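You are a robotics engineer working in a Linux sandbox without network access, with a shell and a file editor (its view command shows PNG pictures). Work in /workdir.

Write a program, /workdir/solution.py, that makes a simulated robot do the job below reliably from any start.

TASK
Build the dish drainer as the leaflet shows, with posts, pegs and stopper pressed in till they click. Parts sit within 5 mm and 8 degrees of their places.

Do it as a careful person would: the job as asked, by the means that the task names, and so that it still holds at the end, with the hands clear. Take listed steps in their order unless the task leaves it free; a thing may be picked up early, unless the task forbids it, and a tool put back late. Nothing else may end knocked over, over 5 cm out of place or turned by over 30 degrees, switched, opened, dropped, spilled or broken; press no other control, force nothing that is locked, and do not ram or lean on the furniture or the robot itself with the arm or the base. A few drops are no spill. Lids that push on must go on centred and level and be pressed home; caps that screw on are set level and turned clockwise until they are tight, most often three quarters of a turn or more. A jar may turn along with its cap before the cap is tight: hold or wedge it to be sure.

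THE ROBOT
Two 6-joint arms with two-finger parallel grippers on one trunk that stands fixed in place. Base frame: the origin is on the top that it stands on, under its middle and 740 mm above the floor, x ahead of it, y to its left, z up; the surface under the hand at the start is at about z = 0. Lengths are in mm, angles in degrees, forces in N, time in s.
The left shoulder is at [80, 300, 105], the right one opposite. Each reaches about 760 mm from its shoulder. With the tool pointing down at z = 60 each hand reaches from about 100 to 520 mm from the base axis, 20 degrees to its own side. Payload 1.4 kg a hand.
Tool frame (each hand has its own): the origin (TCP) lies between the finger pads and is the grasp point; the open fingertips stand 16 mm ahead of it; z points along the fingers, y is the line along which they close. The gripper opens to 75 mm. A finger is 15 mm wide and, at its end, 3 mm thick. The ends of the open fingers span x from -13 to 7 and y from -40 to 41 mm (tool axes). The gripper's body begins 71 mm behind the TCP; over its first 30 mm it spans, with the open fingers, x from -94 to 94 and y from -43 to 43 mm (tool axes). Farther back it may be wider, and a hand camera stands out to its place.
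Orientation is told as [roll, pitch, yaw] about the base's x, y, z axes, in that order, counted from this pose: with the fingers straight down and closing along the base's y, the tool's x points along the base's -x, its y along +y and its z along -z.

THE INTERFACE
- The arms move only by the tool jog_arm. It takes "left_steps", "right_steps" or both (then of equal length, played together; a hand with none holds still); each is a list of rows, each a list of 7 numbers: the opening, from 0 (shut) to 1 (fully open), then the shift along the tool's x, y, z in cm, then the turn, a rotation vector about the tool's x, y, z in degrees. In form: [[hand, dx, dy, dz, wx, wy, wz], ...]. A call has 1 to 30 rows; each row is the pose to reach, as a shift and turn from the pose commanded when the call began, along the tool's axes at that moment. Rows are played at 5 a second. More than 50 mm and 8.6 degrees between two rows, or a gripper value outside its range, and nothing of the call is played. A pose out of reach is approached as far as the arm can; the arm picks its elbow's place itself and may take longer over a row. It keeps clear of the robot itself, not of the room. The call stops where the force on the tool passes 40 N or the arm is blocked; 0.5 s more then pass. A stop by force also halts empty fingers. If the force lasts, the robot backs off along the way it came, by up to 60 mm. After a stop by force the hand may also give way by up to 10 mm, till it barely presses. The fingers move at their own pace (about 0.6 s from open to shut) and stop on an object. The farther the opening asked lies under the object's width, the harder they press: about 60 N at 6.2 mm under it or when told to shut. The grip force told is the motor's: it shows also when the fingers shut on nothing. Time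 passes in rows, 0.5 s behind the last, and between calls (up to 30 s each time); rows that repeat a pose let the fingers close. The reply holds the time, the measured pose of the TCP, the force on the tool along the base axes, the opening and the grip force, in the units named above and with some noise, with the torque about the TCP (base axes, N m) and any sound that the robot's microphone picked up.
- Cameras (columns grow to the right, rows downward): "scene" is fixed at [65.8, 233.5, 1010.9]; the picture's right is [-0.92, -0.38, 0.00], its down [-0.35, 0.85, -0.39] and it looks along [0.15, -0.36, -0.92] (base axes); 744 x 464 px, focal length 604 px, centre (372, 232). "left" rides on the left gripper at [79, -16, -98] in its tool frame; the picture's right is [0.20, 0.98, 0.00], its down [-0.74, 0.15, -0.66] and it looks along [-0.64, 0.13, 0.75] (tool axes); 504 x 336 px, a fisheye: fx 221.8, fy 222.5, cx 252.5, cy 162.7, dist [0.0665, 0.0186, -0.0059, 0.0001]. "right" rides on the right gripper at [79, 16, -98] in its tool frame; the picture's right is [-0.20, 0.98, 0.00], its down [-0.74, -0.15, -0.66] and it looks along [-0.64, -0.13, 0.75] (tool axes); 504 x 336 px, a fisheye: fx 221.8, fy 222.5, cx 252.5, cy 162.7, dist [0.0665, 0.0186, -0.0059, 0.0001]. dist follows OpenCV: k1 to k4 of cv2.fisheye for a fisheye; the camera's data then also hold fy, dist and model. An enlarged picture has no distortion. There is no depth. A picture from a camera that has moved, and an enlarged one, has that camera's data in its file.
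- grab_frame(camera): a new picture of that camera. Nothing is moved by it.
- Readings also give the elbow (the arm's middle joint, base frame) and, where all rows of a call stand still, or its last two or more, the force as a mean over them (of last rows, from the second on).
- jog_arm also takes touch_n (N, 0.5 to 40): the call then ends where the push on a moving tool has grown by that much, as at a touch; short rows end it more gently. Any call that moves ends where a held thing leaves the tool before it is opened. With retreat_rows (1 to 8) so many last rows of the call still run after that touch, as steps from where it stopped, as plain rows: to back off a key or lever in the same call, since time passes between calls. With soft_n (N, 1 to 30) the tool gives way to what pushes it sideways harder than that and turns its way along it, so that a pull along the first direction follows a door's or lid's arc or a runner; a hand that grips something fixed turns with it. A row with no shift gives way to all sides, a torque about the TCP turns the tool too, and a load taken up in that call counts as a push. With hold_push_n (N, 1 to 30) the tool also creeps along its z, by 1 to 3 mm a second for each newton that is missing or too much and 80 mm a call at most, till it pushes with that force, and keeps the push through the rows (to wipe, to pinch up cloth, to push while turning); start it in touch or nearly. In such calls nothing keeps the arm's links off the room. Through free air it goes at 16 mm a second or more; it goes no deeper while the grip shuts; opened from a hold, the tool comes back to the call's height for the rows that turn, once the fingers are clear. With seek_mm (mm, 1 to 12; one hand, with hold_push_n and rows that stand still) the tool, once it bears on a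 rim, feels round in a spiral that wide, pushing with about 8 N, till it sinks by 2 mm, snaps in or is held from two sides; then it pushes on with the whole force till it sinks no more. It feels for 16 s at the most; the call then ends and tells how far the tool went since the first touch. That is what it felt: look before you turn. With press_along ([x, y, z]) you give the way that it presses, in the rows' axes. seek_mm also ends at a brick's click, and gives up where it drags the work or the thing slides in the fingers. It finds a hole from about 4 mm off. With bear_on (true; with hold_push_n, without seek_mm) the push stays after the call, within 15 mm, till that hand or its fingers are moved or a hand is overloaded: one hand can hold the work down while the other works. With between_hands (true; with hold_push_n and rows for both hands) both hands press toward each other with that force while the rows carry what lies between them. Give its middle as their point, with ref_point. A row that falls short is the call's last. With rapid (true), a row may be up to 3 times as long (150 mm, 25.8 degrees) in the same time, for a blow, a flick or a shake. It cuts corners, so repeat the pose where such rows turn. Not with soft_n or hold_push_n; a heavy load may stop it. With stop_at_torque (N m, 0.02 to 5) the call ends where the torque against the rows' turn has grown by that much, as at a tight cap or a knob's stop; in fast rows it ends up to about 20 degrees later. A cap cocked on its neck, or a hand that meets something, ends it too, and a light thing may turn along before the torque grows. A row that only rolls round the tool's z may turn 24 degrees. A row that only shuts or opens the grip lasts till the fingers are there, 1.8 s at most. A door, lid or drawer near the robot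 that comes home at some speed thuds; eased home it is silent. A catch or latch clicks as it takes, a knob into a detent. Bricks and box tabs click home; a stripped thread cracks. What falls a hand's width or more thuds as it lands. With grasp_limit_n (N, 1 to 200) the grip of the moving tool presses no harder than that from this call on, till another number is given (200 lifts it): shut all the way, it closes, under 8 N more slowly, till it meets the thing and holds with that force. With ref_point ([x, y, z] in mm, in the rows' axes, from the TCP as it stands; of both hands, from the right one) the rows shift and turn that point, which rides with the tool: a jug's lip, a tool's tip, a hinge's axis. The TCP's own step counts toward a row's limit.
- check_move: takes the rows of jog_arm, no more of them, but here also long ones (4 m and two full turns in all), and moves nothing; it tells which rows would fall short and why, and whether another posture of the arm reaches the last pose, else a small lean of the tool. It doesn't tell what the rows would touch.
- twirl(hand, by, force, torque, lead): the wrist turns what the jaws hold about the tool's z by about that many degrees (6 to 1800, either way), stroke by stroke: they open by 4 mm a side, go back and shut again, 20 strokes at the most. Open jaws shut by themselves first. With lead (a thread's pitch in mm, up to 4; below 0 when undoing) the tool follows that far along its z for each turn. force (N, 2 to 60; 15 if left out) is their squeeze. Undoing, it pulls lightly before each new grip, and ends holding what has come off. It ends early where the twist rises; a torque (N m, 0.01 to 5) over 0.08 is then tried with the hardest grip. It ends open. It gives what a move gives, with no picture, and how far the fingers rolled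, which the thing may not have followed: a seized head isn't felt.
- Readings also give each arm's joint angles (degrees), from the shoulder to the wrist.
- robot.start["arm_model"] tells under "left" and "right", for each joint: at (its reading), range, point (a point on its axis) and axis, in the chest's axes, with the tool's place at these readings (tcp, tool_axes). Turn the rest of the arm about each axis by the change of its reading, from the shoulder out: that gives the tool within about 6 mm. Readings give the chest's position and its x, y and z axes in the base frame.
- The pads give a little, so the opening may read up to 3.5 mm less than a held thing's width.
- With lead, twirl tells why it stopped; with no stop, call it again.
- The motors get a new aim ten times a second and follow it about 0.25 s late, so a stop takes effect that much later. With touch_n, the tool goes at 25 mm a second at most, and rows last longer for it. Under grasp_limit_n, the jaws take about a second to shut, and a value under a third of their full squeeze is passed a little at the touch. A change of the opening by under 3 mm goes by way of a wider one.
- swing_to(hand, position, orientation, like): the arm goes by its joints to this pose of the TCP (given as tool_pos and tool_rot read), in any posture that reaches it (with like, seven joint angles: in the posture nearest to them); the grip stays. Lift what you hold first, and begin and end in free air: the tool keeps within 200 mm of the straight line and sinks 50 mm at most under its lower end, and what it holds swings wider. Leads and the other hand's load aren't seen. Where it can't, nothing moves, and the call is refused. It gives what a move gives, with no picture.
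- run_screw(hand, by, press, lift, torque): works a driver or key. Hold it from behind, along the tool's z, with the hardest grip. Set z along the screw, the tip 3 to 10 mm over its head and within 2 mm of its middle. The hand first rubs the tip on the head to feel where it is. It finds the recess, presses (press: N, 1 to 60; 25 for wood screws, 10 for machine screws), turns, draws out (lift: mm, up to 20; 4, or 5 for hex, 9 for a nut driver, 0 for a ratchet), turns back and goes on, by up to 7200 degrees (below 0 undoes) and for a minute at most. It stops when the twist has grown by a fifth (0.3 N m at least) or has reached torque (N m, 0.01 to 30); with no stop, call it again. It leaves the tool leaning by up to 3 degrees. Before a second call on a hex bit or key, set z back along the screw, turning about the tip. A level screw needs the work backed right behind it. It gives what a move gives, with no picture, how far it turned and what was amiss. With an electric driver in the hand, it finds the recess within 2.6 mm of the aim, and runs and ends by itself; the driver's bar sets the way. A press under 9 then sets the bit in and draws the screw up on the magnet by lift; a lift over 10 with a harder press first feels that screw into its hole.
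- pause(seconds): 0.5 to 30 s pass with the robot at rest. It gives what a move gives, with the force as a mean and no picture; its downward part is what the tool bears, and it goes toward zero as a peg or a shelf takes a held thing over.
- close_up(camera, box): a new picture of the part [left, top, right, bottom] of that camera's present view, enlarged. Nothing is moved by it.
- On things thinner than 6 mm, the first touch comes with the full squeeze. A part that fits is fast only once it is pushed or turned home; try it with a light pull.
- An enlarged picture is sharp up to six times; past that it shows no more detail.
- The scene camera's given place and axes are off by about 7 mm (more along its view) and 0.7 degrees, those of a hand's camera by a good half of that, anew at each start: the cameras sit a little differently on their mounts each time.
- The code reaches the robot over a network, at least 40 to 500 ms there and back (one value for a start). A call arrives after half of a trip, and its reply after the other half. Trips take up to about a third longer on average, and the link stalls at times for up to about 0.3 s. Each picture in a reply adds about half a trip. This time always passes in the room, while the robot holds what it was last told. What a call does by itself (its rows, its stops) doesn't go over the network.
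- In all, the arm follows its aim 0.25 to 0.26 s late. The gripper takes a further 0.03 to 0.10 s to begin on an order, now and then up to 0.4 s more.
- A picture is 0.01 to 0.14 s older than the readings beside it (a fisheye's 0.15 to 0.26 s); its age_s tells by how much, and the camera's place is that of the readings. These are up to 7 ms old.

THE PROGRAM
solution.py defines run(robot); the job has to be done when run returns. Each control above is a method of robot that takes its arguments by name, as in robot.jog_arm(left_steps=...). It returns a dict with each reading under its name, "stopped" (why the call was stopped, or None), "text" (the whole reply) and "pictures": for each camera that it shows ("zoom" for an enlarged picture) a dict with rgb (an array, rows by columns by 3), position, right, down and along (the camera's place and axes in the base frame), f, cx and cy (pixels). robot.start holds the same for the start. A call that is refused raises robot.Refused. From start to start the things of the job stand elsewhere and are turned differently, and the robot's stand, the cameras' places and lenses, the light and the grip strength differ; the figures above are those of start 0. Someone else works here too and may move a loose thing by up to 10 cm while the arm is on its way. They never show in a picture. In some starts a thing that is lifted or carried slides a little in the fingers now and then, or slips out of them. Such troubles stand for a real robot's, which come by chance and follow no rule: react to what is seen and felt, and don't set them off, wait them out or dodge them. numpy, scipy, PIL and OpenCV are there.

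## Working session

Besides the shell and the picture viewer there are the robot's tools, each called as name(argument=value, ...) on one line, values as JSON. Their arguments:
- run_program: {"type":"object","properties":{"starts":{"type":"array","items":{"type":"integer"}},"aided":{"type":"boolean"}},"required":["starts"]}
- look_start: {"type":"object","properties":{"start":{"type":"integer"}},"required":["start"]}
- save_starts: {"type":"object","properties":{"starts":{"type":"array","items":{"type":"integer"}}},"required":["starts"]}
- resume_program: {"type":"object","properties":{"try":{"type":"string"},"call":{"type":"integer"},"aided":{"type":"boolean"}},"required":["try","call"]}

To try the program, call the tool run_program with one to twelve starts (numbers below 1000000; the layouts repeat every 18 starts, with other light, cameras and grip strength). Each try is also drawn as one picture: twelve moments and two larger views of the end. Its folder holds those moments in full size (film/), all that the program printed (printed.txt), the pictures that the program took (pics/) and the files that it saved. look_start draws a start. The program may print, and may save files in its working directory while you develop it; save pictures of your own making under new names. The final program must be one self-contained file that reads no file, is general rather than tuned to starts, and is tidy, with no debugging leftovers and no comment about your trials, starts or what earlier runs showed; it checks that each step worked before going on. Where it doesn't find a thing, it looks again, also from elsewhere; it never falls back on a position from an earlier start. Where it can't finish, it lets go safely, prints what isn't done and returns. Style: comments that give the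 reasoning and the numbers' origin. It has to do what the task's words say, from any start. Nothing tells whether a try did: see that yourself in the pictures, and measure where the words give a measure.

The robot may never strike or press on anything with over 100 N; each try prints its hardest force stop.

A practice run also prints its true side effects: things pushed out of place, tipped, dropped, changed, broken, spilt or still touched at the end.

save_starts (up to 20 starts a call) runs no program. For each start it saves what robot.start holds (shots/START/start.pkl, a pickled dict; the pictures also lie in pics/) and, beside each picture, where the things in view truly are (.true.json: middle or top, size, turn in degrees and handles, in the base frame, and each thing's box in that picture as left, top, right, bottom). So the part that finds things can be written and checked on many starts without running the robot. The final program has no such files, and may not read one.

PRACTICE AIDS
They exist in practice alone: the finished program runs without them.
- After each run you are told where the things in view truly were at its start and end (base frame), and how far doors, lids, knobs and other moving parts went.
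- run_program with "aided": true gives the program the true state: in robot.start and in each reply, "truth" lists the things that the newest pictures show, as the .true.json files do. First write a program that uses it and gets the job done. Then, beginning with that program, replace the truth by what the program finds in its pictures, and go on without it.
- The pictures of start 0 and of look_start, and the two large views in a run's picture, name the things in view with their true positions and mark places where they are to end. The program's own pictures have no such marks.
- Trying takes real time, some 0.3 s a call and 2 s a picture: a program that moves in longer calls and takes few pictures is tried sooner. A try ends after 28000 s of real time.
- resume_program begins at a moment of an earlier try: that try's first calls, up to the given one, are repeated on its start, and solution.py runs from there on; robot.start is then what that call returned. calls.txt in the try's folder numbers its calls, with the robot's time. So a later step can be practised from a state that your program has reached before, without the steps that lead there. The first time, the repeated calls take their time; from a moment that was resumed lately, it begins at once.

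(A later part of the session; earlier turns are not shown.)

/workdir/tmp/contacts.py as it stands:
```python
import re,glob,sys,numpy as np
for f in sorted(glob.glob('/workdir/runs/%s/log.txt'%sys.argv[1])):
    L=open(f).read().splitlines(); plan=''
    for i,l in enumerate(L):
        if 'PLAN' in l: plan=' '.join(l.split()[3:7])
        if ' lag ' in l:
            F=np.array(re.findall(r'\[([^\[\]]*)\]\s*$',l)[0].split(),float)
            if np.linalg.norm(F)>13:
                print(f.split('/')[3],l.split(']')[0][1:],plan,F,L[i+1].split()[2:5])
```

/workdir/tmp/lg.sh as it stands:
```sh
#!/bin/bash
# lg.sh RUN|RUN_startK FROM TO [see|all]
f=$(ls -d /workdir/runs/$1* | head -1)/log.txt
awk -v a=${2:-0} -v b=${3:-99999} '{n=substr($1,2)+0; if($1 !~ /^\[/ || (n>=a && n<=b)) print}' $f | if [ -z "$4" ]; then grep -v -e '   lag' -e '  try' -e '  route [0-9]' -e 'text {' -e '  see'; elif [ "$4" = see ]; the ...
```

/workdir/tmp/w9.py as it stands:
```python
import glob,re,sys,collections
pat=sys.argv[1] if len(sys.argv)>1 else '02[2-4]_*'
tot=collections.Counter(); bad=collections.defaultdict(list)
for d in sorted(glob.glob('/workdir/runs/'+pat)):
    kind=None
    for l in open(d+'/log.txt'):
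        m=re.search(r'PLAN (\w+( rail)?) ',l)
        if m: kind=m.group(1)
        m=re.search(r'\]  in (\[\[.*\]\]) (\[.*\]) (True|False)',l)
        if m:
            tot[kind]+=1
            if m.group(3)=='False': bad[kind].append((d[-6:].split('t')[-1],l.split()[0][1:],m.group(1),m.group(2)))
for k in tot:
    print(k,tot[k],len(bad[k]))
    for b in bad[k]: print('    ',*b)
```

run_program(starts=[127,145,163,118,120,123,96,97,112,113,117,119])

```text
start 127: the program ran to its end; ended at 1090 s after 424 calls; force stops 0; side effects: none; picture: runs/037_start127/film.png
truly, at the start (base frame, mm): drip tray middle [419.0, -106.0, 11.0], turned -90.0 degrees; plate hoop middle [270.0, -339.0, 47.0], turned -2.0 degrees; plate hoop middle [306.0, -340.0, 47.0], turned -2.0 degrees; plate hoop middle [342.0, -341.0, 47.0], turned -2.0 degrees; plate hoop middle [378.0, -343.0, 47.0], turned -2.0 degrees; plate hoop middle [414.0, -344.0, 47.0], turned -2.0 degrees; plate hoop middle [450.0, -346.0, 47.0], turned -2.0 degrees; cutlery cup middle [575.0, -408.0, 40.0], turned 144.0 degrees; long rail middle [205.0, -93.0, 7.0], turned -95.0 degrees; short rail middle [396.0, 87.0, 7.0], turned 0.0 degrees; long rail middle [109.0, -84.0, 7.0], turned 85.0 degrees; short rail middle [338.0, 142.0, 7.0], turned 2.0 degrees; corner post middle [278.0, 190.0, 50.0], turned 90.0 degrees; corner post middle [322.0, 190.0, 50.0], turned 90.0 degrees; corner post middle [366.0, 190.0, 50.0], turned 90.0 degrees; corner post middle [410.0, 190.0, 50.0], turned 90.0 degrees
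truly, at the end (base frame, mm): drip tray middle [422.0, -107.0, 11.0], turned -89.0 degrees; plate hoop middle [421.0, -125.0, 47.0], turned 90.0 degrees; plate hoop middle [421.0, -98.0, 47.0], turned 91.0 degrees; plate hoop middle [421.0, -71.0, 47.0], turned 91.0 degrees; plate hoop middle [421.0, -44.0, 47.0], turned 91.0 degrees; plate hoop middle [420.0, -17.0, 47.0], turned 91.0 degrees; plate hoop middle [420.0, 10.0, 47.0], turned 91.0 degrees; cutlery cup middle [457.0, -210.0, 45.0], turned -90.0 degrees; cutlery cup middle [389.0, -211.0, 45.0], turned -91.0 degrees; long rail middle [504.0, -106.0, 68.0], turned -89.0 degrees; short rail middle [420.0, 36.0, 82.0], turned 1.0 degrees; long rail middle [339.0, -108.0, 68.0], turned 91.0 degrees; short rail middle [424.0, -250.0, 82.0], turned 1.0 degrees; corner post middle [506.0, -249.0, 50.0], turned 23.0 degrees; corner post middle [340.0, -251.0, 50.0], turned 24.0 degrees; corner post middle [503.0, 37.0, 50.0], turned 75.0 degrees
The dish drainer is built.

start 145: the program ran to its end; ended at 1001 s after 415 calls; force stops 0; side effects: none; picture: runs/037_start145/film.png
truly, at the start (base frame, mm): drip tray middle [419.0, -106.0, 11.0], turned -90.0 degrees; plate hoop middle [270.0, -339.0, 47.0], turned -2.0 degrees; plate hoop middle [306.0, -340.0, 47.0], turned -2.0 degrees; plate hoop middle [342.0, -341.0, 47.0], turned -2.0 degrees; plate hoop middle [378.0, -343.0, 47.0], turned -2.0 degrees; plate hoop middle [414.0, -344.0, 47.0], turned -2.0 degrees; plate hoop middle [450.0, -346.0, 47.0], turned -2.0 degrees; cutlery cup middle [147.0, -405.0, 40.0], turned 76.0 degrees; cutlery cup middle [575.0, -408.0, 40.0], turned 144.0 degrees; long rail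 middle [205.0, -93.0, 7.0], turned -95.0 degrees; short rail middle [396.0, 87.0, 7.0], turned 0.0 degrees; long rail middle [109.0, -84.0, 7.0], turned 85.0 degrees; short rail middle [338.0, 142.0, 7.0], turned 2.0 degrees; corner post middle [278.0, 190.0, 50.0], turned 90.0 degrees; corner post middle [322.0, 190.0, 50.0], turned 90.0 degrees; corner post middle [366.0, 190.0, 50.0], turned 90.0 degrees
truly, at the end (base frame, mm): drip tray middle [421.0, -107.0, 11.0], turned -89.0 degrees; plate hoop middle [421.0, -124.0, 47.0], turned 91.0 degrees; plate hoop middle [421.0, -98.0, 47.0], turned 91.0 degrees; plate hoop middle [420.0, -70.0, 47.0], turned 91.0 degrees; plate hoop middle [421.0, -44.0, 47.0], turned 91.0 degrees; plate hoop middle [420.0, -16.0, 47.0], turned 91.0 degrees; plate hoop middle [420.0, 11.0, 47.0], turned 90.0 degrees; cutlery cup middle [455.0, -210.0, 45.0], turned -90.0 degrees; cutlery cup middle [387.0, -211.0, 45.0], turned -91.0 degrees; long rail middle [505.0, -106.0, 68.0], turned -89.0 degrees; short rail middle [422.0, -249.0, 82.0], turned 1.0 degrees; long rail middle [338.0, -108.0, 68.0], turned 90.0 degrees; short rail middle [419.0, 37.0, 82.0], turned 1.0 degrees; corner post middle [505.0, -249.0, 50.0], turned 23.0 degrees; corner post middle [339.0, -251.0, 50.0], turned 23.0 degrees; corner post middle [502.0, 37.0, 50.0], turned 73.0 degrees
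The dish drainer is built.

start 163: the program ran to its end; ended at 966 s after 454 calls; force stops 0; side effects: none; picture: runs/037_start163/film.png
truly, at the start (base frame, mm): drip tray middle [419.0, -106.0, 11.0], turned -90.0 degrees; plate hoop middle [270.0, -339.0, 47.0], turned -2.0 degrees; plate hoop middle [306.0, -340.0, 47.0], turned -2.0 degrees; plate hoop middle [342.0, -341.0, 47.0], turned -2.0 degrees; plate hoop middle [378.0, -343.0, 47.0], turned -2.0 degrees; plate hoop middle [414.0, -344.0, 47.0], turned -2.0 degrees; plate hoop middle [450.0, -346.0, 47.0], turned -2.0 degrees; cutlery cup middle [147.0, -405.0, 40.0], turned 76.0 degrees; cutlery cup middle [575.0, -408.0, 40.0], turned 144.0 degrees; long rail middle [205.0, -93.0, 7.0], turned -95.0 degrees; short rail middle [396.0, 87.0, 7.0], turned 0.0 degrees; long rail middle [109.0, -84.0, 7.0], turned 85.0 degrees; short rail middle [338.0, 142.0, 7.0], turned 2.0 degrees; corner post middle [278.0, 190.0, 50.0], turned 90.0 degrees; corner post middle [322.0, 190.0, 50.0], turned 90.0 degrees; corner post middle [366.0, 190.0, 50.0], turned 90.0 degrees
truly, at the end (base frame, mm): drip tray middle [422.0, -107.0, 11.0], turned -89.0 degrees; plate hoop middle [422.0, -125.0, 47.0], turned 91.0 degrees; plate hoop middle [422.0, -98.0, 47.0], turned 91.0 degrees; plate hoop middle [421.0, -71.0, 47.0], turned 91.0 degrees; plate hoop middle [421.0, -46.0, 47.0], turned 91.0 degrees; plate hoop middle [421.0, -16.0, 47.0], turned 91.0 degrees; plate hoop middle [420.0, 10.0, 47.0], turned 91.0 degrees; cutlery cup middle [457.0, -211.0, 45.0], turned -90.0 degrees; cutlery cup middle [389.0, -212.0, 45.0], turned -90.0 degrees; long rail middle [504.0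, -106.0, 68.0], turned -89.0 degrees; short rail middle [419.0, 35.0, 82.0], turned 1.0 degrees; long rail middle [339.0, -109.0, 68.0], turned 91.0 degrees; short rail middle [424.0, -250.0, 82.0], turned 1.0 degrees; corner post middle [507.0, -249.0, 50.0], turned 23.0 degrees; corner post middle [341.0, -252.0, 50.0], turned 19.0 degrees; corner post middle [503.0, 37.0, 50.0], turned 72.0 degrees
short rail: the tray has been moved
The dish drainer is built.

start 118: the program ran to its end; ended at 1200 s after 541 calls; force stops 0; side effects: none; picture: runs/037_start118/film.png
truly, at the start (base frame, mm): drip tray middle [399.0, -71.0, 11.0], turned -89.0 degrees; plate hoop middle [380.0, -347.0, 47.0], turned 0.0 degrees; plate hoop middle [416.0, -347.0, 47.0], turned 0.0 degrees; plate hoop middle [452.0, -347.0, 47.0], turned 0.0 degrees; plate hoop middle [488.0, -347.0, 47.0], turned 0.0 degrees; plate hoop middle [524.0, -346.0, 47.0], turned 0.0 degrees; plate hoop middle [560.0, -346.0, 47.0], turned 0.0 degrees; cutlery cup middle [152.0, -77.0, 40.0], turned 1.0 degrees; cutlery cup middle [291.0, -383.0, 40.0], turned 25.0 degrees; long rail middle [223.0, -55.0, 7.0], turned -90.0 degrees; short rail middle [354.0, 285.0, 7.0], turned 3.0 degrees; long rail middle [267.0, -60.0, 7.0], turned -90.0 degrees; short rail middle [406.0, 141.0, 7.0], turned -174.0 degrees; corner post middle [363.0, 202.0, 50.0], turned 92.0 degrees; corner post middle [407.0, 203.0, 50.0], turned 92.0 degrees; corner post middle [451.0, 204.0, 50.0], turned 92.0 degrees
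truly, at the end (base frame, mm): drip tray middle [402.0, -71.0, 11.0], turned -89.0 degrees; plate hoop middle [401.0, -85.0, 47.0], turned 91.0 degrees; plate hoop middle [401.0, -58.0, 47.0], turned 91.0 degrees; plate hoop middle [401.0, -34.0, 47.0], turned 91.0 degrees; plate hoop middle [400.0, -6.0, 47.0], turned 91.0 degrees; plate hoop middle [399.0, 20.0, 47.0], turned 91.0 degrees; plate hoop middle [400.0, 47.0, 47.0], turned 91.0 degrees; cutlery cup middle [436.0, -173.0, 45.0], turned -89.0 degrees; cutlery cup middle [369.0, -176.0, 45.0], turned 91.0 degrees; long rail middle [485.0, -69.0, 68.0], turned -89.0 degrees; short rail middle [399.0, 72.0, 82.0], turned 1.0 degrees; long rail middle [318.0, -72.0, 68.0], turned -89.0 degrees; short rail middle [404.0, -213.0, 82.0], turned -179.0 degrees; corner post middle [487.0, -212.0, 50.0], turned 41.0 degrees; corner post middle [321.0, -215.0, 50.0], turned 45.0 degrees; corner post middle [482.0, 74.0, 50.0], turned 74.0 degrees
stopper: not where it was: stopper
stopper: out of reach
The dish drainer is built.

start 120: the program ran to its end; ended at 961 s after 411 calls; force stops 0; side effects: none; picture: runs/037_start120/film.png
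truly, at the start (base frame, mm): drip tray middle [375.0, -110.0, 11.0], turned -97.0 degrees; plate hoop middle [277.0, -381.0, 47.0], turned 5.0 degrees; plate hoop middle [313.0, -378.0, 47.0], turned 5.0 degrees; plate hoop middle [349.0, -375.0, 47.0], turned 5.0 degrees; plate hoop middle [385.0, -372.0, 47.0], turned 5.0 degrees; plate hoop middle [421.0, -369.0, 47.0], turned 5.0 degrees; plate hoop middle [457.0, -366.0, 47.0], turned 5.0 degrees; cutlery cup middle [112.0, -179.0, 40.0], turned 26.0 degrees; cutlery cup middle [190.0, -394.0, 40.0], turned -99.0 degrees; long rail middle [105.0, 22.0, 7.0], turned -89.0 degrees; short rail middle [405.0, 94.0, 7.0], turned -4.0 degrees; long rail middle [185.0, -38.0, 7.0], turned 88.0 degrees; short rail middle [396.0, 134.0, 7.0], turned 0.0 degrees; corner post middle [292.0, 179.0, 50.0], turned 90.0 degrees; corner post middle [336.0, 179.0, 50.0], turned 90.0 degrees; corner post middle [380.0, 179.0, 50.0], turned 90.0 degrees
truly, at the end (base frame, mm): drip tray middle [376.0, -109.0, 11.0], turned -97.0 degrees; plate hoop middle [374.0, -126.0, 47.0], turned 83.0 degrees; plate hoop middle [377.0, -100.0, 47.0], turned 83.0 degrees; plate hoop middle [381.0, -72.0, 47.0], turned 83.0 degrees; plate hoop middle [383.0, -45.0, 47.0], turned 83.0 degrees; plate hoop middle [386.0, -19.0, 47.0], turned 83.0 degrees; plate hoop middle [390.0, 8.0, 47.0], turned 83.0 degrees; cutlery cup middle [396.0, -217.0, 45.0], turned 83.0 degrees; cutlery cup middle [329.0, -208.0, 45.0], turned 83.0 degrees; long rail middle [458.0, -120.0, 68.0], turned -97.0 degrees; short rail middle [392.0, 33.0, 82.0], turned -7.0 degrees; long rail middle [293.0, -98.0, 68.0], turned 83.0 degrees; short rail middle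 [358.0, -251.0, 82.0], turned -7.0 degrees; corner post middle [441.0, -261.0, 50.0], turned 23.0 degrees; corner post middle [276.0, -241.0, 50.0], turned 14.0 degrees; corner post middle [475.0, 23.0, 50.0], turned 75.0 degrees
The dish drainer is built.

start 123: the program ran to its end; ended at 894 s after 405 calls; force stops 0; side effects: none; picture: runs/037_start123/film.png
truly, at the start (base frame, mm): drip tray middle [405.0, -304.0, 11.0], turned -88.0 degrees; plate hoop middle [310.0, -614.0, 47.0], turned 8.0 degrees; plate hoop middle [346.0, -609.0, 47.0], turned 8.0 degrees; plate hoop middle [382.0, -604.0, 47.0], turned 8.0 degrees; plate hoop middle [417.0, -599.0, 47.0], turned 8.0 degrees; plate hoop middle [453.0, -594.0, 47.0], turned 8.0 degrees; plate hoop middle [489.0, -589.0, 47.0], turned 8.0 degrees; cutlery cup middle [242.0, -557.0, 40.0], turned -3.0 degrees; cutlery cup middle [104.0, -528.0, 40.0], turned 157.0 degrees; long rail middle [171.0, -322.0, 7.0], turned -87.0 degrees; short rail middle [402.0, -105.0, 7.0], turned -2.0 degrees; long rail middle [247.0, -306.0, 7.0], turned -91.0 degrees; short rail middle [162.0, -94.0, 7.0], turned 165.0 degrees; corner post middle [287.0, -11.0, 50.0], turned 90.0 degrees; corner post middle [331.0, -11.0, 50.0], turned 90.0 degrees; corner post middle [375.0, -11.0, 50.0], turned 90.0 degrees
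truly, at the end (base frame, mm): drip tray middle [405.0, -305.0, 11.0], turned -88.0 degrees; plate hoop middle [406.0, -321.0, 47.0], turned 92.0 degrees; plate hoop middle [405.0, -294.0, 47.0], turned 92.0 degrees; plate hoop middle [404.0, -268.0, 47.0], turned 92.0 degrees; plate hoop middle [404.0, -240.0, 47.0], turned 92.0 degrees; plate hoop middle [403.0, -214.0, 47.0], turned 92.0 degrees; plate hoop middle [402.0, -186.0, 47.0], turned 92.0 degrees; cutlery cup middle [443.0, -407.0, 45.0], turned -88.0 degrees; cutlery cup middle [376.0, -409.0, 45.0], turned -88.0 degrees; long rail middle [323.0, -307.0, 68.0], turned 92.0 degrees; short rail middle [410.0, -447.0, 82.0], turned 2.0 degrees; long rail middle [489.0, -301.0, 68.0], turned 92.0 degrees; short rail middle [400.0, -161.0, 82.0], turned -178.0 degrees; corner post middle [493.0, -445.0, 50.0], turned 57.0 degrees; corner post middle [327.0, -450.0, 50.0], turned 62.0 degrees; corner post middle [483.0, -159.0, 50.0], turned 93.0 degrees
The dish drainer is built.

start 96: the program ran to its end; ended at 1261 s after 485 calls; force stops 0; side effects: none; picture: runs/037_start96/film.png
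truly, at the start (base frame, mm): drip tray middle [401.0, -317.0, 11.0], turned -88.0 degrees; plate hoop middle [313.0, -579.0, 47.0], turned -14.0 degrees; plate hoop middle [348.0, -587.0, 47.0], turned -14.0 degrees; plate hoop middle [383.0, -596.0, 47.0], turned -14.0 degrees; plate hoop middle [418.0, -604.0, 47.0], turned -14.0 degrees; plate hoop middle [453.0, -613.0, 47.0], turned -14.0 degrees; plate hoop middle [488.0, -621.0, 47.0], turned -14.0 degrees; cutlery cup middle [161.0, -370.0, 40.0], turned -81.0 degrees; cutlery cup middle [196.0, -590.0, 40.0], turned 85.0 degrees; long rail middle [219.0, -327.0, 7.0], turned -90.0 degrees; short rail middle [384.0, -119.0, 7.0], turned 5.0 degrees; long rail middle [257.0, -328.0, 7.0], turned -92.0 degrees; short rail middle [325.0, -64.0, 7.0], turned -1.0 degrees; corner post middle [210.0, -4.0, 50.0], turned 98.0 degrees; corner post middle [253.0, 3.0, 50.0], turned 98.0 degrees; corner post middle [297.0, 9.0, 50.0], turned 98.0 degrees
truly, at the end (base frame, mm): drip tray middle [401.0, -316.0, 11.0], turned -88.0 degrees; plate hoop middle [398.0, -198.0, 47.0], turned 92.0 degrees; plate hoop middle [399.0, -226.0, 47.0], turned 91.0 degrees; plate hoop middle [400.0, -253.0, 47.0], turned 92.0 degrees; plate hoop middle [401.0, -279.0, 47.0], turned 91.0 degrees; plate hoop middle [401.0, -306.0, 47.0], turned 91.0 degrees; plate hoop middle [401.0, -333.0, 47.0], turned 91.0 degrees; cutlery cup middle [439.0, -419.0, 45.0], turned -89.0 degrees; cutlery cup middle [370.0, -421.0, 45.0], turned 91.0 degrees; long rail middle [484.0, -313.0, 68.0], turned -89.0 degrees; short rail middle [397.0, -173.0, 82.0], turned 2.0 degrees; long rail middle [319.0, -318.0, 68.0], turned 92.0 degrees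; short rail middle [406.0, -458.0, 82.0], turned 2.0 degrees; corner post middle [488.0, -457.0, 50.0], turned 56.0 degrees; corner post middle [322.0, -461.0, 50.0], turned 48.0 degrees; corner post middle [480.0, -171.0, 50.0], turned 93.0 degrees
cup: not where it was: cup
The dish drainer is built.

start 97: the program ran to its end; ended at 1060 s after 440 calls; force stops 0; side effects: none; picture: runs/037_start97/film.png
truly, at the start (base frame, mm): drip tray middle [389.0, -220.0, 11.0], turned -86.0 degrees; plate hoop middle [316.0, -458.0, 47.0], turned 0.0 degrees; plate hoop middle [352.0, -458.0, 47.0], turned 0.0 degrees; plate hoop middle [388.0, -458.0, 47.0], turned 0.0 degrees; plate hoop middle [424.0, -458.0, 47.0], turned 0.0 degrees; plate hoop middle [460.0, -458.0, 47.0], turned 0.0 degrees; plate hoop middle [496.0, -458.0, 47.0], turned 0.0 degrees; cutlery cup middle [415.0, -565.0, 40.0], turned 111.0 degrees; cutlery cup middle [191.0, -487.0, 40.0], turned 15.0 degrees; long rail middle [240.0, -158.0, 7.0], turned 88.0 degrees; short rail middle [410.0, -19.0, 7.0], turned -2.0 degrees; long rail middle [171.0, -214.0, 7.0], turned 95.0 degrees; short rail middle [386.0, 31.0, 7.0], turned -1.0 degrees; corner post middle [206.0, 80.0, 50.0], turned 91.0 degrees; corner post middle [250.0, 80.0, 50.0], turned 91.0 degrees; corner post middle [294.0, 81.0, 50.0], turned 91.0 degrees
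truly, at the end (base frame, mm): drip tray middle [389.0, -221.0, 11.0], turned -86.0 degrees; plate hoop middle [391.0, -238.0, 47.0], turned 94.0 degrees; plate hoop middle [388.0, -211.0, 47.0], turned 94.0 degrees; plate hoop middle [386.0, -184.0, 47.0], turned 94.0 degrees; plate hoop middle [384.0, -157.0, 47.0], turned 94.0 degrees; plate hoop middle [383.0, -130.0, 47.0], turned 94.0 degrees; plate hoop middle [381.0, -103.0, 47.0], turned 95.0 degrees; cutlery cup middle [362.0, -326.0, 45.0], turned -86.0 degrees; cutlery cup middle [431.0, -321.0, 45.0], turned 94.0 degrees; long rail middle [471.0, -215.0, 68.0], turned -86.0 degrees; short rail middle [400.0, -363.0, 82.0], turned 5.0 degrees; long rail middle [306.0, -227.0, 68.0], turned 94.0 degrees; short rail middle [379.0, -78.0, 82.0], turned 4.0 degrees; corner post middle [482.0, -357.0, 50.0], turned 66.0 degrees; corner post middle [317.0, -370.0, 50.0], turned 58.0 degrees; corner post middle [461.0, -72.0, 50.0], turned 96.0 degrees
The dish drainer is built.

start 112: the program ran to its end; ended at 910 s after 409 calls; force stops 0; side effects: none; picture: runs/037_start112/film.png
truly, at the start (base frame, mm): drip tray middle [363.0, -371.0, 11.0], turned -92.0 degrees; plate hoop middle [258.0, -665.0, 47.0], turned 19.0 degrees; plate hoop middle [292.0, -654.0, 47.0], turned 19.0 degrees; plate hoop middle [326.0, -642.0, 47.0], turned 19.0 degrees; plate hoop middle [361.0, -631.0, 47.0], turned 19.0 degrees; plate hoop middle [395.0, -619.0, 47.0], turned 19.0 degrees; plate hoop middle [429.0, -608.0, 47.0], turned 19.0 degrees; cutlery cup middle [30.0, -464.0, 40.0], turned 57.0 degrees; cutlery cup middle [88.0, -595.0, 40.0], turned 120.0 degrees; long rail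 middle [153.0, -241.0, 7.0], turned 97.0 degrees; short rail middle [350.0, -175.0, 7.0], turned -2.0 degrees; long rail middle [213.0, -341.0, 7.0], turned -93.0 degrees; short rail middle [427.0, -119.0, 7.0], turned 1.0 degrees; corner post middle [284.0, -28.0, 50.0], turned 90.0 degrees; corner post middle [328.0, -27.0, 50.0], turned 90.0 degrees; corner post middle [372.0, -27.0, 50.0], turned 90.0 degrees
truly, at the end (base frame, mm): drip tray middle [365.0, -371.0, 11.0], turned -93.0 degrees; plate hoop middle [365.0, -388.0, 47.0], turned 87.0 degrees; plate hoop middle [366.0, -361.0, 47.0], turned 87.0 degrees; plate hoop middle [366.0, -334.0, 47.0], turned 88.0 degrees; plate hoop middle [368.0, -307.0, 47.0], turned 87.0 degrees; plate hoop middle [369.0, -280.0, 47.0], turned 88.0 degrees; plate hoop middle [370.0, -253.0, 47.0], turned 87.0 degrees; cutlery cup middle [325.0, -472.0, 45.0], turned 88.0 degrees; cutlery cup middle [395.0, -475.0, 45.0], turned 87.0 degrees; long rail middle [282.0, -367.0, 68.0], turned 87.0 degrees; short rail middle [371.0, -228.0, 82.0], turned -2.0 degrees; long rail middle [448.0, -374.0, 68.0], turned 88.0 degrees; short rail middle [359.0, -513.0, 82.0], turned -2.0 degrees; corner post middle [441.0, -517.0, 50.0], turned -19.0 degrees; corner post middle [276.0, -510.0, 50.0], turned 20.0 degrees; corner post middle [454.0, -232.0, 50.0], turned 12.0 degrees
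The dish drainer is built.

start 113: the program ran to its end; ended at 887 s after 400 calls; force stops 0; side effects: none; picture: runs/037_start113/film.png
truly, at the start (base frame, mm): drip tray middle [363.0, -258.0, 11.0], turned -87.0 degrees; plate hoop middle [223.0, -551.0, 47.0], turned 4.0 degrees; plate hoop middle [259.0, -548.0, 47.0], turned 4.0 degrees; plate hoop middle [295.0, -545.0, 47.0], turned 4.0 degrees; plate hoop middle [331.0, -542.0, 47.0], turned 4.0 degrees; plate hoop middle [367.0, -540.0, 47.0], turned 4.0 degrees; plate hoop middle [403.0, -537.0, 47.0], turned 4.0 degrees; cutlery cup middle [109.0, -419.0, 40.0], turned 40.0 degrees; cutlery cup middle [109.0, -523.0, 40.0], turned -21.0 degrees; long rail middle [151.0, -157.0, 7.0], turned 85.0 degrees; short rail middle [336.0, -54.0, 7.0], turned 2.0 degrees; long rail middle [210.0, -245.0, 7.0], turned -86.0 degrees; short rail middle [346.0, -16.0, 7.0], turned 0.0 degrees; corner post middle [298.0, 33.0, 50.0], turned 89.0 degrees; corner post middle [342.0, 33.0, 50.0], turned 89.0 degrees; corner post middle [386.0, 32.0, 50.0], turned 89.0 degrees
truly, at the end (base frame, mm): drip tray middle [365.0, -258.0, 11.0], turned -87.0 degrees; plate hoop middle [365.0, -275.0, 47.0], turned 94.0 degrees; plate hoop middle [364.0, -248.0, 47.0], turned 94.0 degrees; plate hoop middle [362.0, -222.0, 47.0], turned 93.0 degrees; plate hoop middle [361.0, -194.0, 47.0], turned 93.0 degrees; plate hoop middle [360.0, -167.0, 47.0], turned 93.0 degrees; plate hoop middle [358.0, -141.0, 47.0], turned 94.0 degrees; cutlery cup middle [336.0, -364.0, 45.0], turned -87.0 degrees; cutlery cup middle [405.0, -359.0, 45.0], turned -86.0 degrees; long rail middle [282.0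, -263.0, 68.0], turned 93.0 degrees; short rail middle [374.0, -401.0, 82.0], turned 4.0 degrees; long rail middle [447.0, -254.0, 68.0], turned 93.0 degrees; short rail middle [355.0, -115.0, 82.0], turned 3.0 degrees; corner post middle [456.0, -396.0, 50.0], turned 64.0 degrees; corner post middle [290.0, -406.0, 50.0], turned 49.0 degrees; corner post middle [439.0, -110.0, 50.0], turned 95.0 degrees
stopper: out of reach
The dish drainer is built.

start 117: the program ran to its end; ended at 1053 s after 413 calls; force stops 0; side effects: none; picture: runs/037_start117/film.png
truly, at the start (base frame, mm): drip tray middle [410.0, -209.0, 11.0], turned -87.0 degrees; plate hoop middle [276.0, -496.0, 47.0], turned 11.0 degrees; plate hoop middle [311.0, -490.0, 47.0], turned 11.0 degrees; plate hoop middle [347.0, -483.0, 47.0], turned 11.0 degrees; plate hoop middle [382.0, -476.0, 47.0], turned 11.0 degrees; plate hoop middle [418.0, -470.0, 47.0], turned 11.0 degrees; plate hoop middle [453.0, -463.0, 47.0], turned 11.0 degrees; cutlery cup middle [169.0, -406.0, 40.0], turned 24.0 degrees; cutlery cup middle [169.0, -512.0, 40.0], turned -59.0 degrees; long rail middle [206.0, -155.0, 7.0], turned -95.0 degrees; short rail middle [396.0, -13.0, 7.0], turned 0.0 degrees; long rail middle [256.0, -101.0, 7.0], turned 91.0 degrees; short rail middle [396.0, 34.0, 7.0], turned 0.0 degrees; corner post middle [262.0, 88.0, 50.0], turned 90.0 degrees; corner post middle [306.0, 88.0, 50.0], turned 90.0 degrees; corner post middle [350.0, 87.0, 50.0], turned 90.0 degrees
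truly, at the end (base frame, mm): drip tray middle [410.0, -209.0, 11.0], turned -87.0 degrees; plate hoop middle [411.0, -226.0, 47.0], turned 93.0 degrees; plate hoop middle [409.0, -199.0, 47.0], turned 93.0 degrees; plate hoop middle [408.0, -172.0, 47.0], turned 94.0 degrees; plate hoop middle [406.0, -145.0, 47.0], turned 93.0 degrees; plate hoop middle [404.0, -118.0, 47.0], turned 93.0 degrees; plate hoop middle [404.0, -91.0, 47.0], turned 93.0 degrees; cutlery cup middle [450.0, -311.0, 45.0], turned 94.0 degrees; cutlery cup middle [381.0, -314.0, 45.0], turned -87.0 degrees; long rail middle [494.0, -204.0, 68.0], turned 93.0 degrees; short rail middle [401.0, -66.0, 82.0], turned 3.0 degrees; long rail middle [328.0, -213.0, 68.0], turned 93.0 degrees; short rail middle [418.0, -351.0, 82.0], turned 3.0 degrees; corner post middle [501.0, -347.0, 50.0], turned 71.0 degrees; corner post middle [335.0, -356.0, 50.0], turned 64.0 degrees; corner post middle [485.0, -61.0, 50.0], turned 95.0 degrees
The dish drainer is built.

start 119: the program ran to its end; ended at 1219 s after 493 calls; force stops 0; side effects: none; picture: runs/037_start119/film.png
truly, at the start (base frame, mm): drip tray middle [423.0, -304.0, 11.0], turned -91.0 degrees; plate hoop middle [314.0, -546.0, 47.0], turned -1.0 degrees; plate hoop middle [350.0, -546.0, 47.0], turned -1.0 degrees; plate hoop middle [386.0, -547.0, 47.0], turned -1.0 degrees; plate hoop middle [422.0, -547.0, 47.0], turned -1.0 degrees; plate hoop middle [458.0, -548.0, 47.0], turned -1.0 degrees; plate hoop middle [494.0, -548.0, 47.0], turned -1.0 degrees; cutlery cup middle [219.0, -621.0, 40.0], turned 11.0 degrees; cutlery cup middle [101.0, -459.0, 40.0], turned 169.0 degrees; long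 rail middle [212.0, -336.0, 7.0], turned -94.0 degrees; short rail middle [406.0, -105.0, 7.0], turned -3.0 degrees; long rail middle [264.0, -291.0, 7.0], turned -91.0 degrees; short rail middle [461.0, -57.0, 7.0], turned 0.0 degrees; corner post middle [197.0, 21.0, 50.0], turned 88.0 degrees; corner post middle [241.0, 20.0, 50.0], turned 88.0 degrees; corner post middle [285.0, 18.0, 50.0], turned 88.0 degrees
truly, at the end (base frame, mm): drip tray middle [423.0, -304.0, 11.0], turned -91.0 degrees; plate hoop middle [422.0, -320.0, 47.0], turned 89.0 degrees; plate hoop middle [423.0, -294.0, 47.0], turned 89.0 degrees; plate hoop middle [424.0, -266.0, 47.0], turned 89.0 degrees; plate hoop middle [425.0, -239.0, 47.0], turned 89.0 degrees; plate hoop middle [425.0, -213.0, 47.0], turned 89.0 degrees; plate hoop middle [425.0, -186.0, 47.0], turned 89.0 degrees; cutlery cup middle [387.0, -407.0, 45.0], turned 89.0 degrees; cutlery cup middle [455.0, -408.0, 45.0], turned 89.0 degrees; long rail middle [506.0, -306.0, 68.0], turned -91.0 degrees; short rail middle [425.0, -160.0, 82.0], turned -1.0 degrees; long rail middle [340.0, -302.0, 68.0], turned -91.0 degrees; short rail middle [420.0, -447.0, 82.0], turned -1.0 degrees; corner post middle [503.0, -448.0, 50.0], turned 59.0 degrees; corner post middle [337.0, -445.0, 50.0], turned 44.0 degrees; corner post middle [509.0, -163.0, 50.0], turned 14.0 degrees
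hoop: the hoop slipped out of the fingers
short rail: the short rail slipped out of the fingers
The dish drainer is built.
```

```bash
cd /workdir && export OMP_NUM_THREADS=1 OPENBLAS_NUM_THREADS=1; grep -H -e TROUBLE -e STOP -e STUCK runs/037_*/log.txt | cut -c1-220; for s in 127 145 163; do grep -e 'PLAN stopper' -e 'see left stopper' -e ' pre ' -e ' at ' -e shut runs/037_start$s/log.txt | grep -v 'look at' | head -9 | cut -c1-150; echo; done; python3 tmp/w9.py '037_*' 2>&1 | tail -30; python3 tmp/contacts.py '037_*' 2>&1 | tail
```

```text
runs/037_start113/log.txt:[22 110]   STOP right hand out of reach, approached as far as the arm can: row 7 (row 7: the arm would meet the robot's body; short by 5.0 mm and 0.0 degrees)
runs/037_start113/log.txt:[23 111] TROUBLE out of reach
runs/037_start118/log.txt:[16 90] TROUBLE not where it was: stopper
runs/037_start118/log.txt:[37 164]   STOP left hand out of reach, approached as far as the arm can: row 10 (row 10: the arm would meet the robot's body; short by 5.0 mm and 0.0 degrees)
runs/037_start118/log.txt:[38 166] TROUBLE out of reach
runs/037_start119/log.txt:[87 350]   STOP stopped in row 14 (right hand): the held thing left the tool; the commanded pose is now the measured one
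runs/037_start119/log.txt:[88 351] TROUBLE the hoop slipped out of the fingers
runs/037_start119/log.txt:[431 1617]   STOP stopped in row 8 (right hand): the held thing left the tool; the commanded pose is now the measured one
runs/037_start119/log.txt:[432 1617] TROUBLE the short rail slipped out of the fingers
runs/037_start127/log.txt:[284 1082]   STOP left hand out of reach, approached as far as the arm can: row 1 (row 1: the arm can't take that pose from this posture; short by 0.0 mm and 3.0 degrees)
runs/037_start163/log.txt:[419 1449] TROUBLE the tray has been moved
runs/037_start96/log.txt:[264 980] TROUBLE not where it was: cup
[12 74]   see left stopper 0.91 21 [ 0.11 -0.13  0.02  0.01  0.   -0.  ] [423.7  236.76   0.  ] True
[15 92] PLAN stopper left 28.3 [ 0.  0. 42.] [ 0.67  0.   -0.74] [422.96 235.91   0.  ] [ 0. -0.  1.] 8 
[18 107]   see left stopper 0.0 0 [0. 0. 0. 0. 0. 0.] [422.96 235.91   0.  ] False
[20 113]   see left stopper 0.0 0 [0. 0. 0. 0. 0. 0.] [422.32 235.55  -0.  ] False
[20 113]  pre [ 3.05 -0.79 -1.82  0.02  0.09  0.68]
[21 116]  at [ 0.75  0.08  0.52  0.12  0.14 -0.26] [-0.4 -0.1  0.4]
[22 120]  shut 14.2 [ 1.42  0.26  0.42 -0.13  0.19 -0.34] [ 1.6 -2.   4.9]
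[27 146]   see left stopper 0.84 37 [ 0.37 -0.24  0.15 -0.31 -0.06  0.01] [ 415.65 -158.67   35.58] True
[41 194]  pre [-0.79 -1.   -3.03  0.23  0.15 -0.37]

[12 69]   see left stopper 0.91 21 [0.05 0.08 0.06 0.01 0.   0.  ] [423.72 236.02   0.01] True
[15 86] PLAN stopper left 27.9 [ 0.  0. 42.] [ 0.67  0.   -0.74] [422.76 235.84   0.  ] [ 0. -0.  1.] 8 
[18 97]   see left stopper 0.0 0 [ 1.54 -0.02  0.19 -0.01 -0.01  0.07] [422.76 235.84   0.  ] False
[20 103]   see left stopper 0.0 0 [ 0.76 -0.16  0.01  0.   -0.   -0.  ] [422.02 235.48   0.  ] False
[20 104]  pre [ 3.23 -1.24  0.26 -0.36  0.38  0.07]
[21 109]  at [-0.67 -1.14 -0.11  0.27  0.06 -0.24] [ 0.2 -0.3  1.5]
[22 112]  shut 14.2 [-1.02 -1.02 -0.47  0.16  0.05 -0.36] [-0.5 -0.4  3.5]
[27 138]   see left stopper 0.96 48 [ 0.71 -1.31 -0.15 -1.95 -0.19  0.01] [ 411.71 -158.8    34.23] True
[41 183]  pre [-0.14 -3.18 -1.34  0.91 -0.12  0.02]

[10 64]   see left stopper 0.84 16 [ 0.25  0.41  0.12  0.01 -0.01  0.01] [427.68 234.25  -0.  ] True
[13 93] PLAN stopper left 30.9 [ 0.  0. 42.] [ 0.67  0.   -0.74] [425.91 235.83   0.  ] [ 0. -0.  1.] 10 
[16 104]   see left stopper 0.8 20 [-2.82  1.9  -2.16  0.25  0.7  -0.17] [424.19 235.25   0.  ] True
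[18 109]   see left stopper 0.88 23 [ 0.18 -0.06 -0.03  0.01  0.01 -0.  ] [421.52 235.27   0.01] True
[18 109]  pre [ 2.86 -0.17 -1.95  0.59  0.47  0.09]
[19 115]  at [-0.46 -1.18 -0.14  0.21 -0.02 -0.36] [ 0.  -0.6  1.6]
[20 118]  shut 14.3 [-0.53 -1.12 -0.79  0.03  0.07 -0.66] [ 1.2 -2.   5.3]
[25 142]   see left stopper 0.93 42 [ 0.27 -1.13 -0.16 -1.55 -0.05  0.01] [ 412.46 -161.46   33.49] True
[39 185]  pre [-0.42 -3.23 -3.86  0.84  0.2  -0.51]

stopper 12 0
hoop 73 1
     118 94 [[-7.0, -0.6, 14.5], [-6.9, -0.6, 15.0]] [-2.6 -0.2  7.3]
post 52 4
     117 229 [[0.0, 0.6, 15.3]] [-1.3  0.6  7.1]
     119 252 [[-1.2, -0.1, 12.2]] [ 1.7 -0.5  7.9]
     163 241 [[0.7, 1.0, 15.2]] [-3.4  3.   1. ]
     97 171 [[-0.1, 0.4, 11.6]] [ 1.  -1.4  2.5]
peg 24 0
cup 28 4
     112 299 [[1.0, -2.9, 11.2], [0.2, -2.2, 11.0]] [ 1.4 -1.2  8.6]
     118 386 [[0.0, -2.1, 11.3], [-0.2, -1.9, 11.4]] [ 2.2  1.3 14.6]
     96 297 [[-1.3, 0.5, 6.5], [-1.5, 0.7, 6.2]] [-4.4  0.2  9.1]
     96 315 [[-1.8, 0.5, 10.6], [-2.0, 0.7, 10.5]] [ 3.7 -2.5  8.8]
long rail 26 2
     96 382 [[1.4, -1.2, 32.0], [1.7, -0.8, 17.0]] [2.1 0.2 3.6]
     96 393 [[2.5, -0.4, 25.8], [2.6, 0.0, 17.8]] [-2.6  0.9  3.1]
short rail 24 0
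```

```bash
cd /workdir && ls && cat final.sh && wc -l src/*.py && tmp/lg.sh 037_start163 408 424 see
```

```text
build.sh
final.sh
keep
pics
runs
shots
solution.py
src
start0
tmp
#!/bin/bash
# final.sh : the finished program, without the harness and the logging lines
cd /workdir; cat src/*.py | grep -v '# dbg$' > solution.py; python3 tmp/lint.py; python3 -c "import ast;ast.parse(open('solution.py').read())"
grep -n "log(\|show(\|mark(\|keep(\|open(\|dbg\|pickle" solution.py; wc solution.py
   102 src/a_base.py
   449 src/b_vision.py
   180 src/c_parts.py
   102 src/d_arm.py
   386 src/e_world.py
   266 src/f_find.py
   488 src/g_plan.py
   190 src/h_hand.py
   215 src/i_look.py
   464 src/j_job.py
  2842 total
[408 1405]  at [ 0.31 -1.06  0.75 -0.06 -0.    0.42] [-0.2 -0.4  1.3]
[409 1406]  shut 16.7 [ 0.13 -0.92  0.5  -0.09 -0.    0.33] [-1.8  1.2  1.5]
[410 1408]  put cost [0.36]
[410 1408]  near 2.1 16.1
[412 1419]   see left tray 0.39 36 [-0.66 -1.59 -0.32 -0.04  0.08 -0.17] [ 412.65 -108.56   -1.78] False
[412 1419]   see left short rail 0.81 182 [ 0.05  0.24 -0.62 -0.1  -0.12 -0.34] [411.13  35.41 103.2 ] True
[412 1420]  tips [[-1.7, 0.0, 29.8], [-1.7, 2.1, 29.7]] 3.35
[413 1423]  above [[-1.7, 0.0, 29.8], [-1.7, 2.1, 29.7]] 3.35
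[416 1435]   see right tray 0.63 555 [ 0.59  0.41  0.73  0.08 -0.05  0.07] [ 412.92 -109.11   -1.73] True
[416 1435]   see right tray 0.42 44 [-0.04 -0.08  0.02 -0.02  0.01  0.02] [ 412.92 -109.11   -1.73] False
[416 1435]   see right short rail 0.76 119 [ 1.17 -0.35 -0.61 -0.19 -0.13  0.1 ] [411.71  35.68 102.06] True
[417 1441]   see right tray 0.78 91 [ 0.07  0.1   0.01  0.08 -0.06 -0.01] [ 412.36 -108.73   -1.65] True
[417 1441]   see right short rail 0.61 180 [ 0.13 -0.06 -0.16 -0.22  0.11  0.05] [411.87  35.63 102.04] True
[417 1443]  aside [[-0.6, 0.5, 28.5], [-0.5, 2.4, 28.6]] 0.58 True
[418 1447]  aim  [[-0.1, -0.4, 22.7], [-0.1, -0.8, 22.2]]
[419 1449]   see left tray 0.27 22 [ 0.13  0.8   0.36  0.06 -0.05  0.03] [ 412.51 -108.74   -1.63] False
[419 1449] TROUBLE the tray has been moved
[419 1449] MARK trouble
```

```bash
cd /workdir && grep -n "has been moved" src/*.py
```

```text
src/j_job.py:60:            raise Trouble('the tray has been moved')
src/j_job.py:238:                raise Trouble('the %s has been moved' % board.kind)
```

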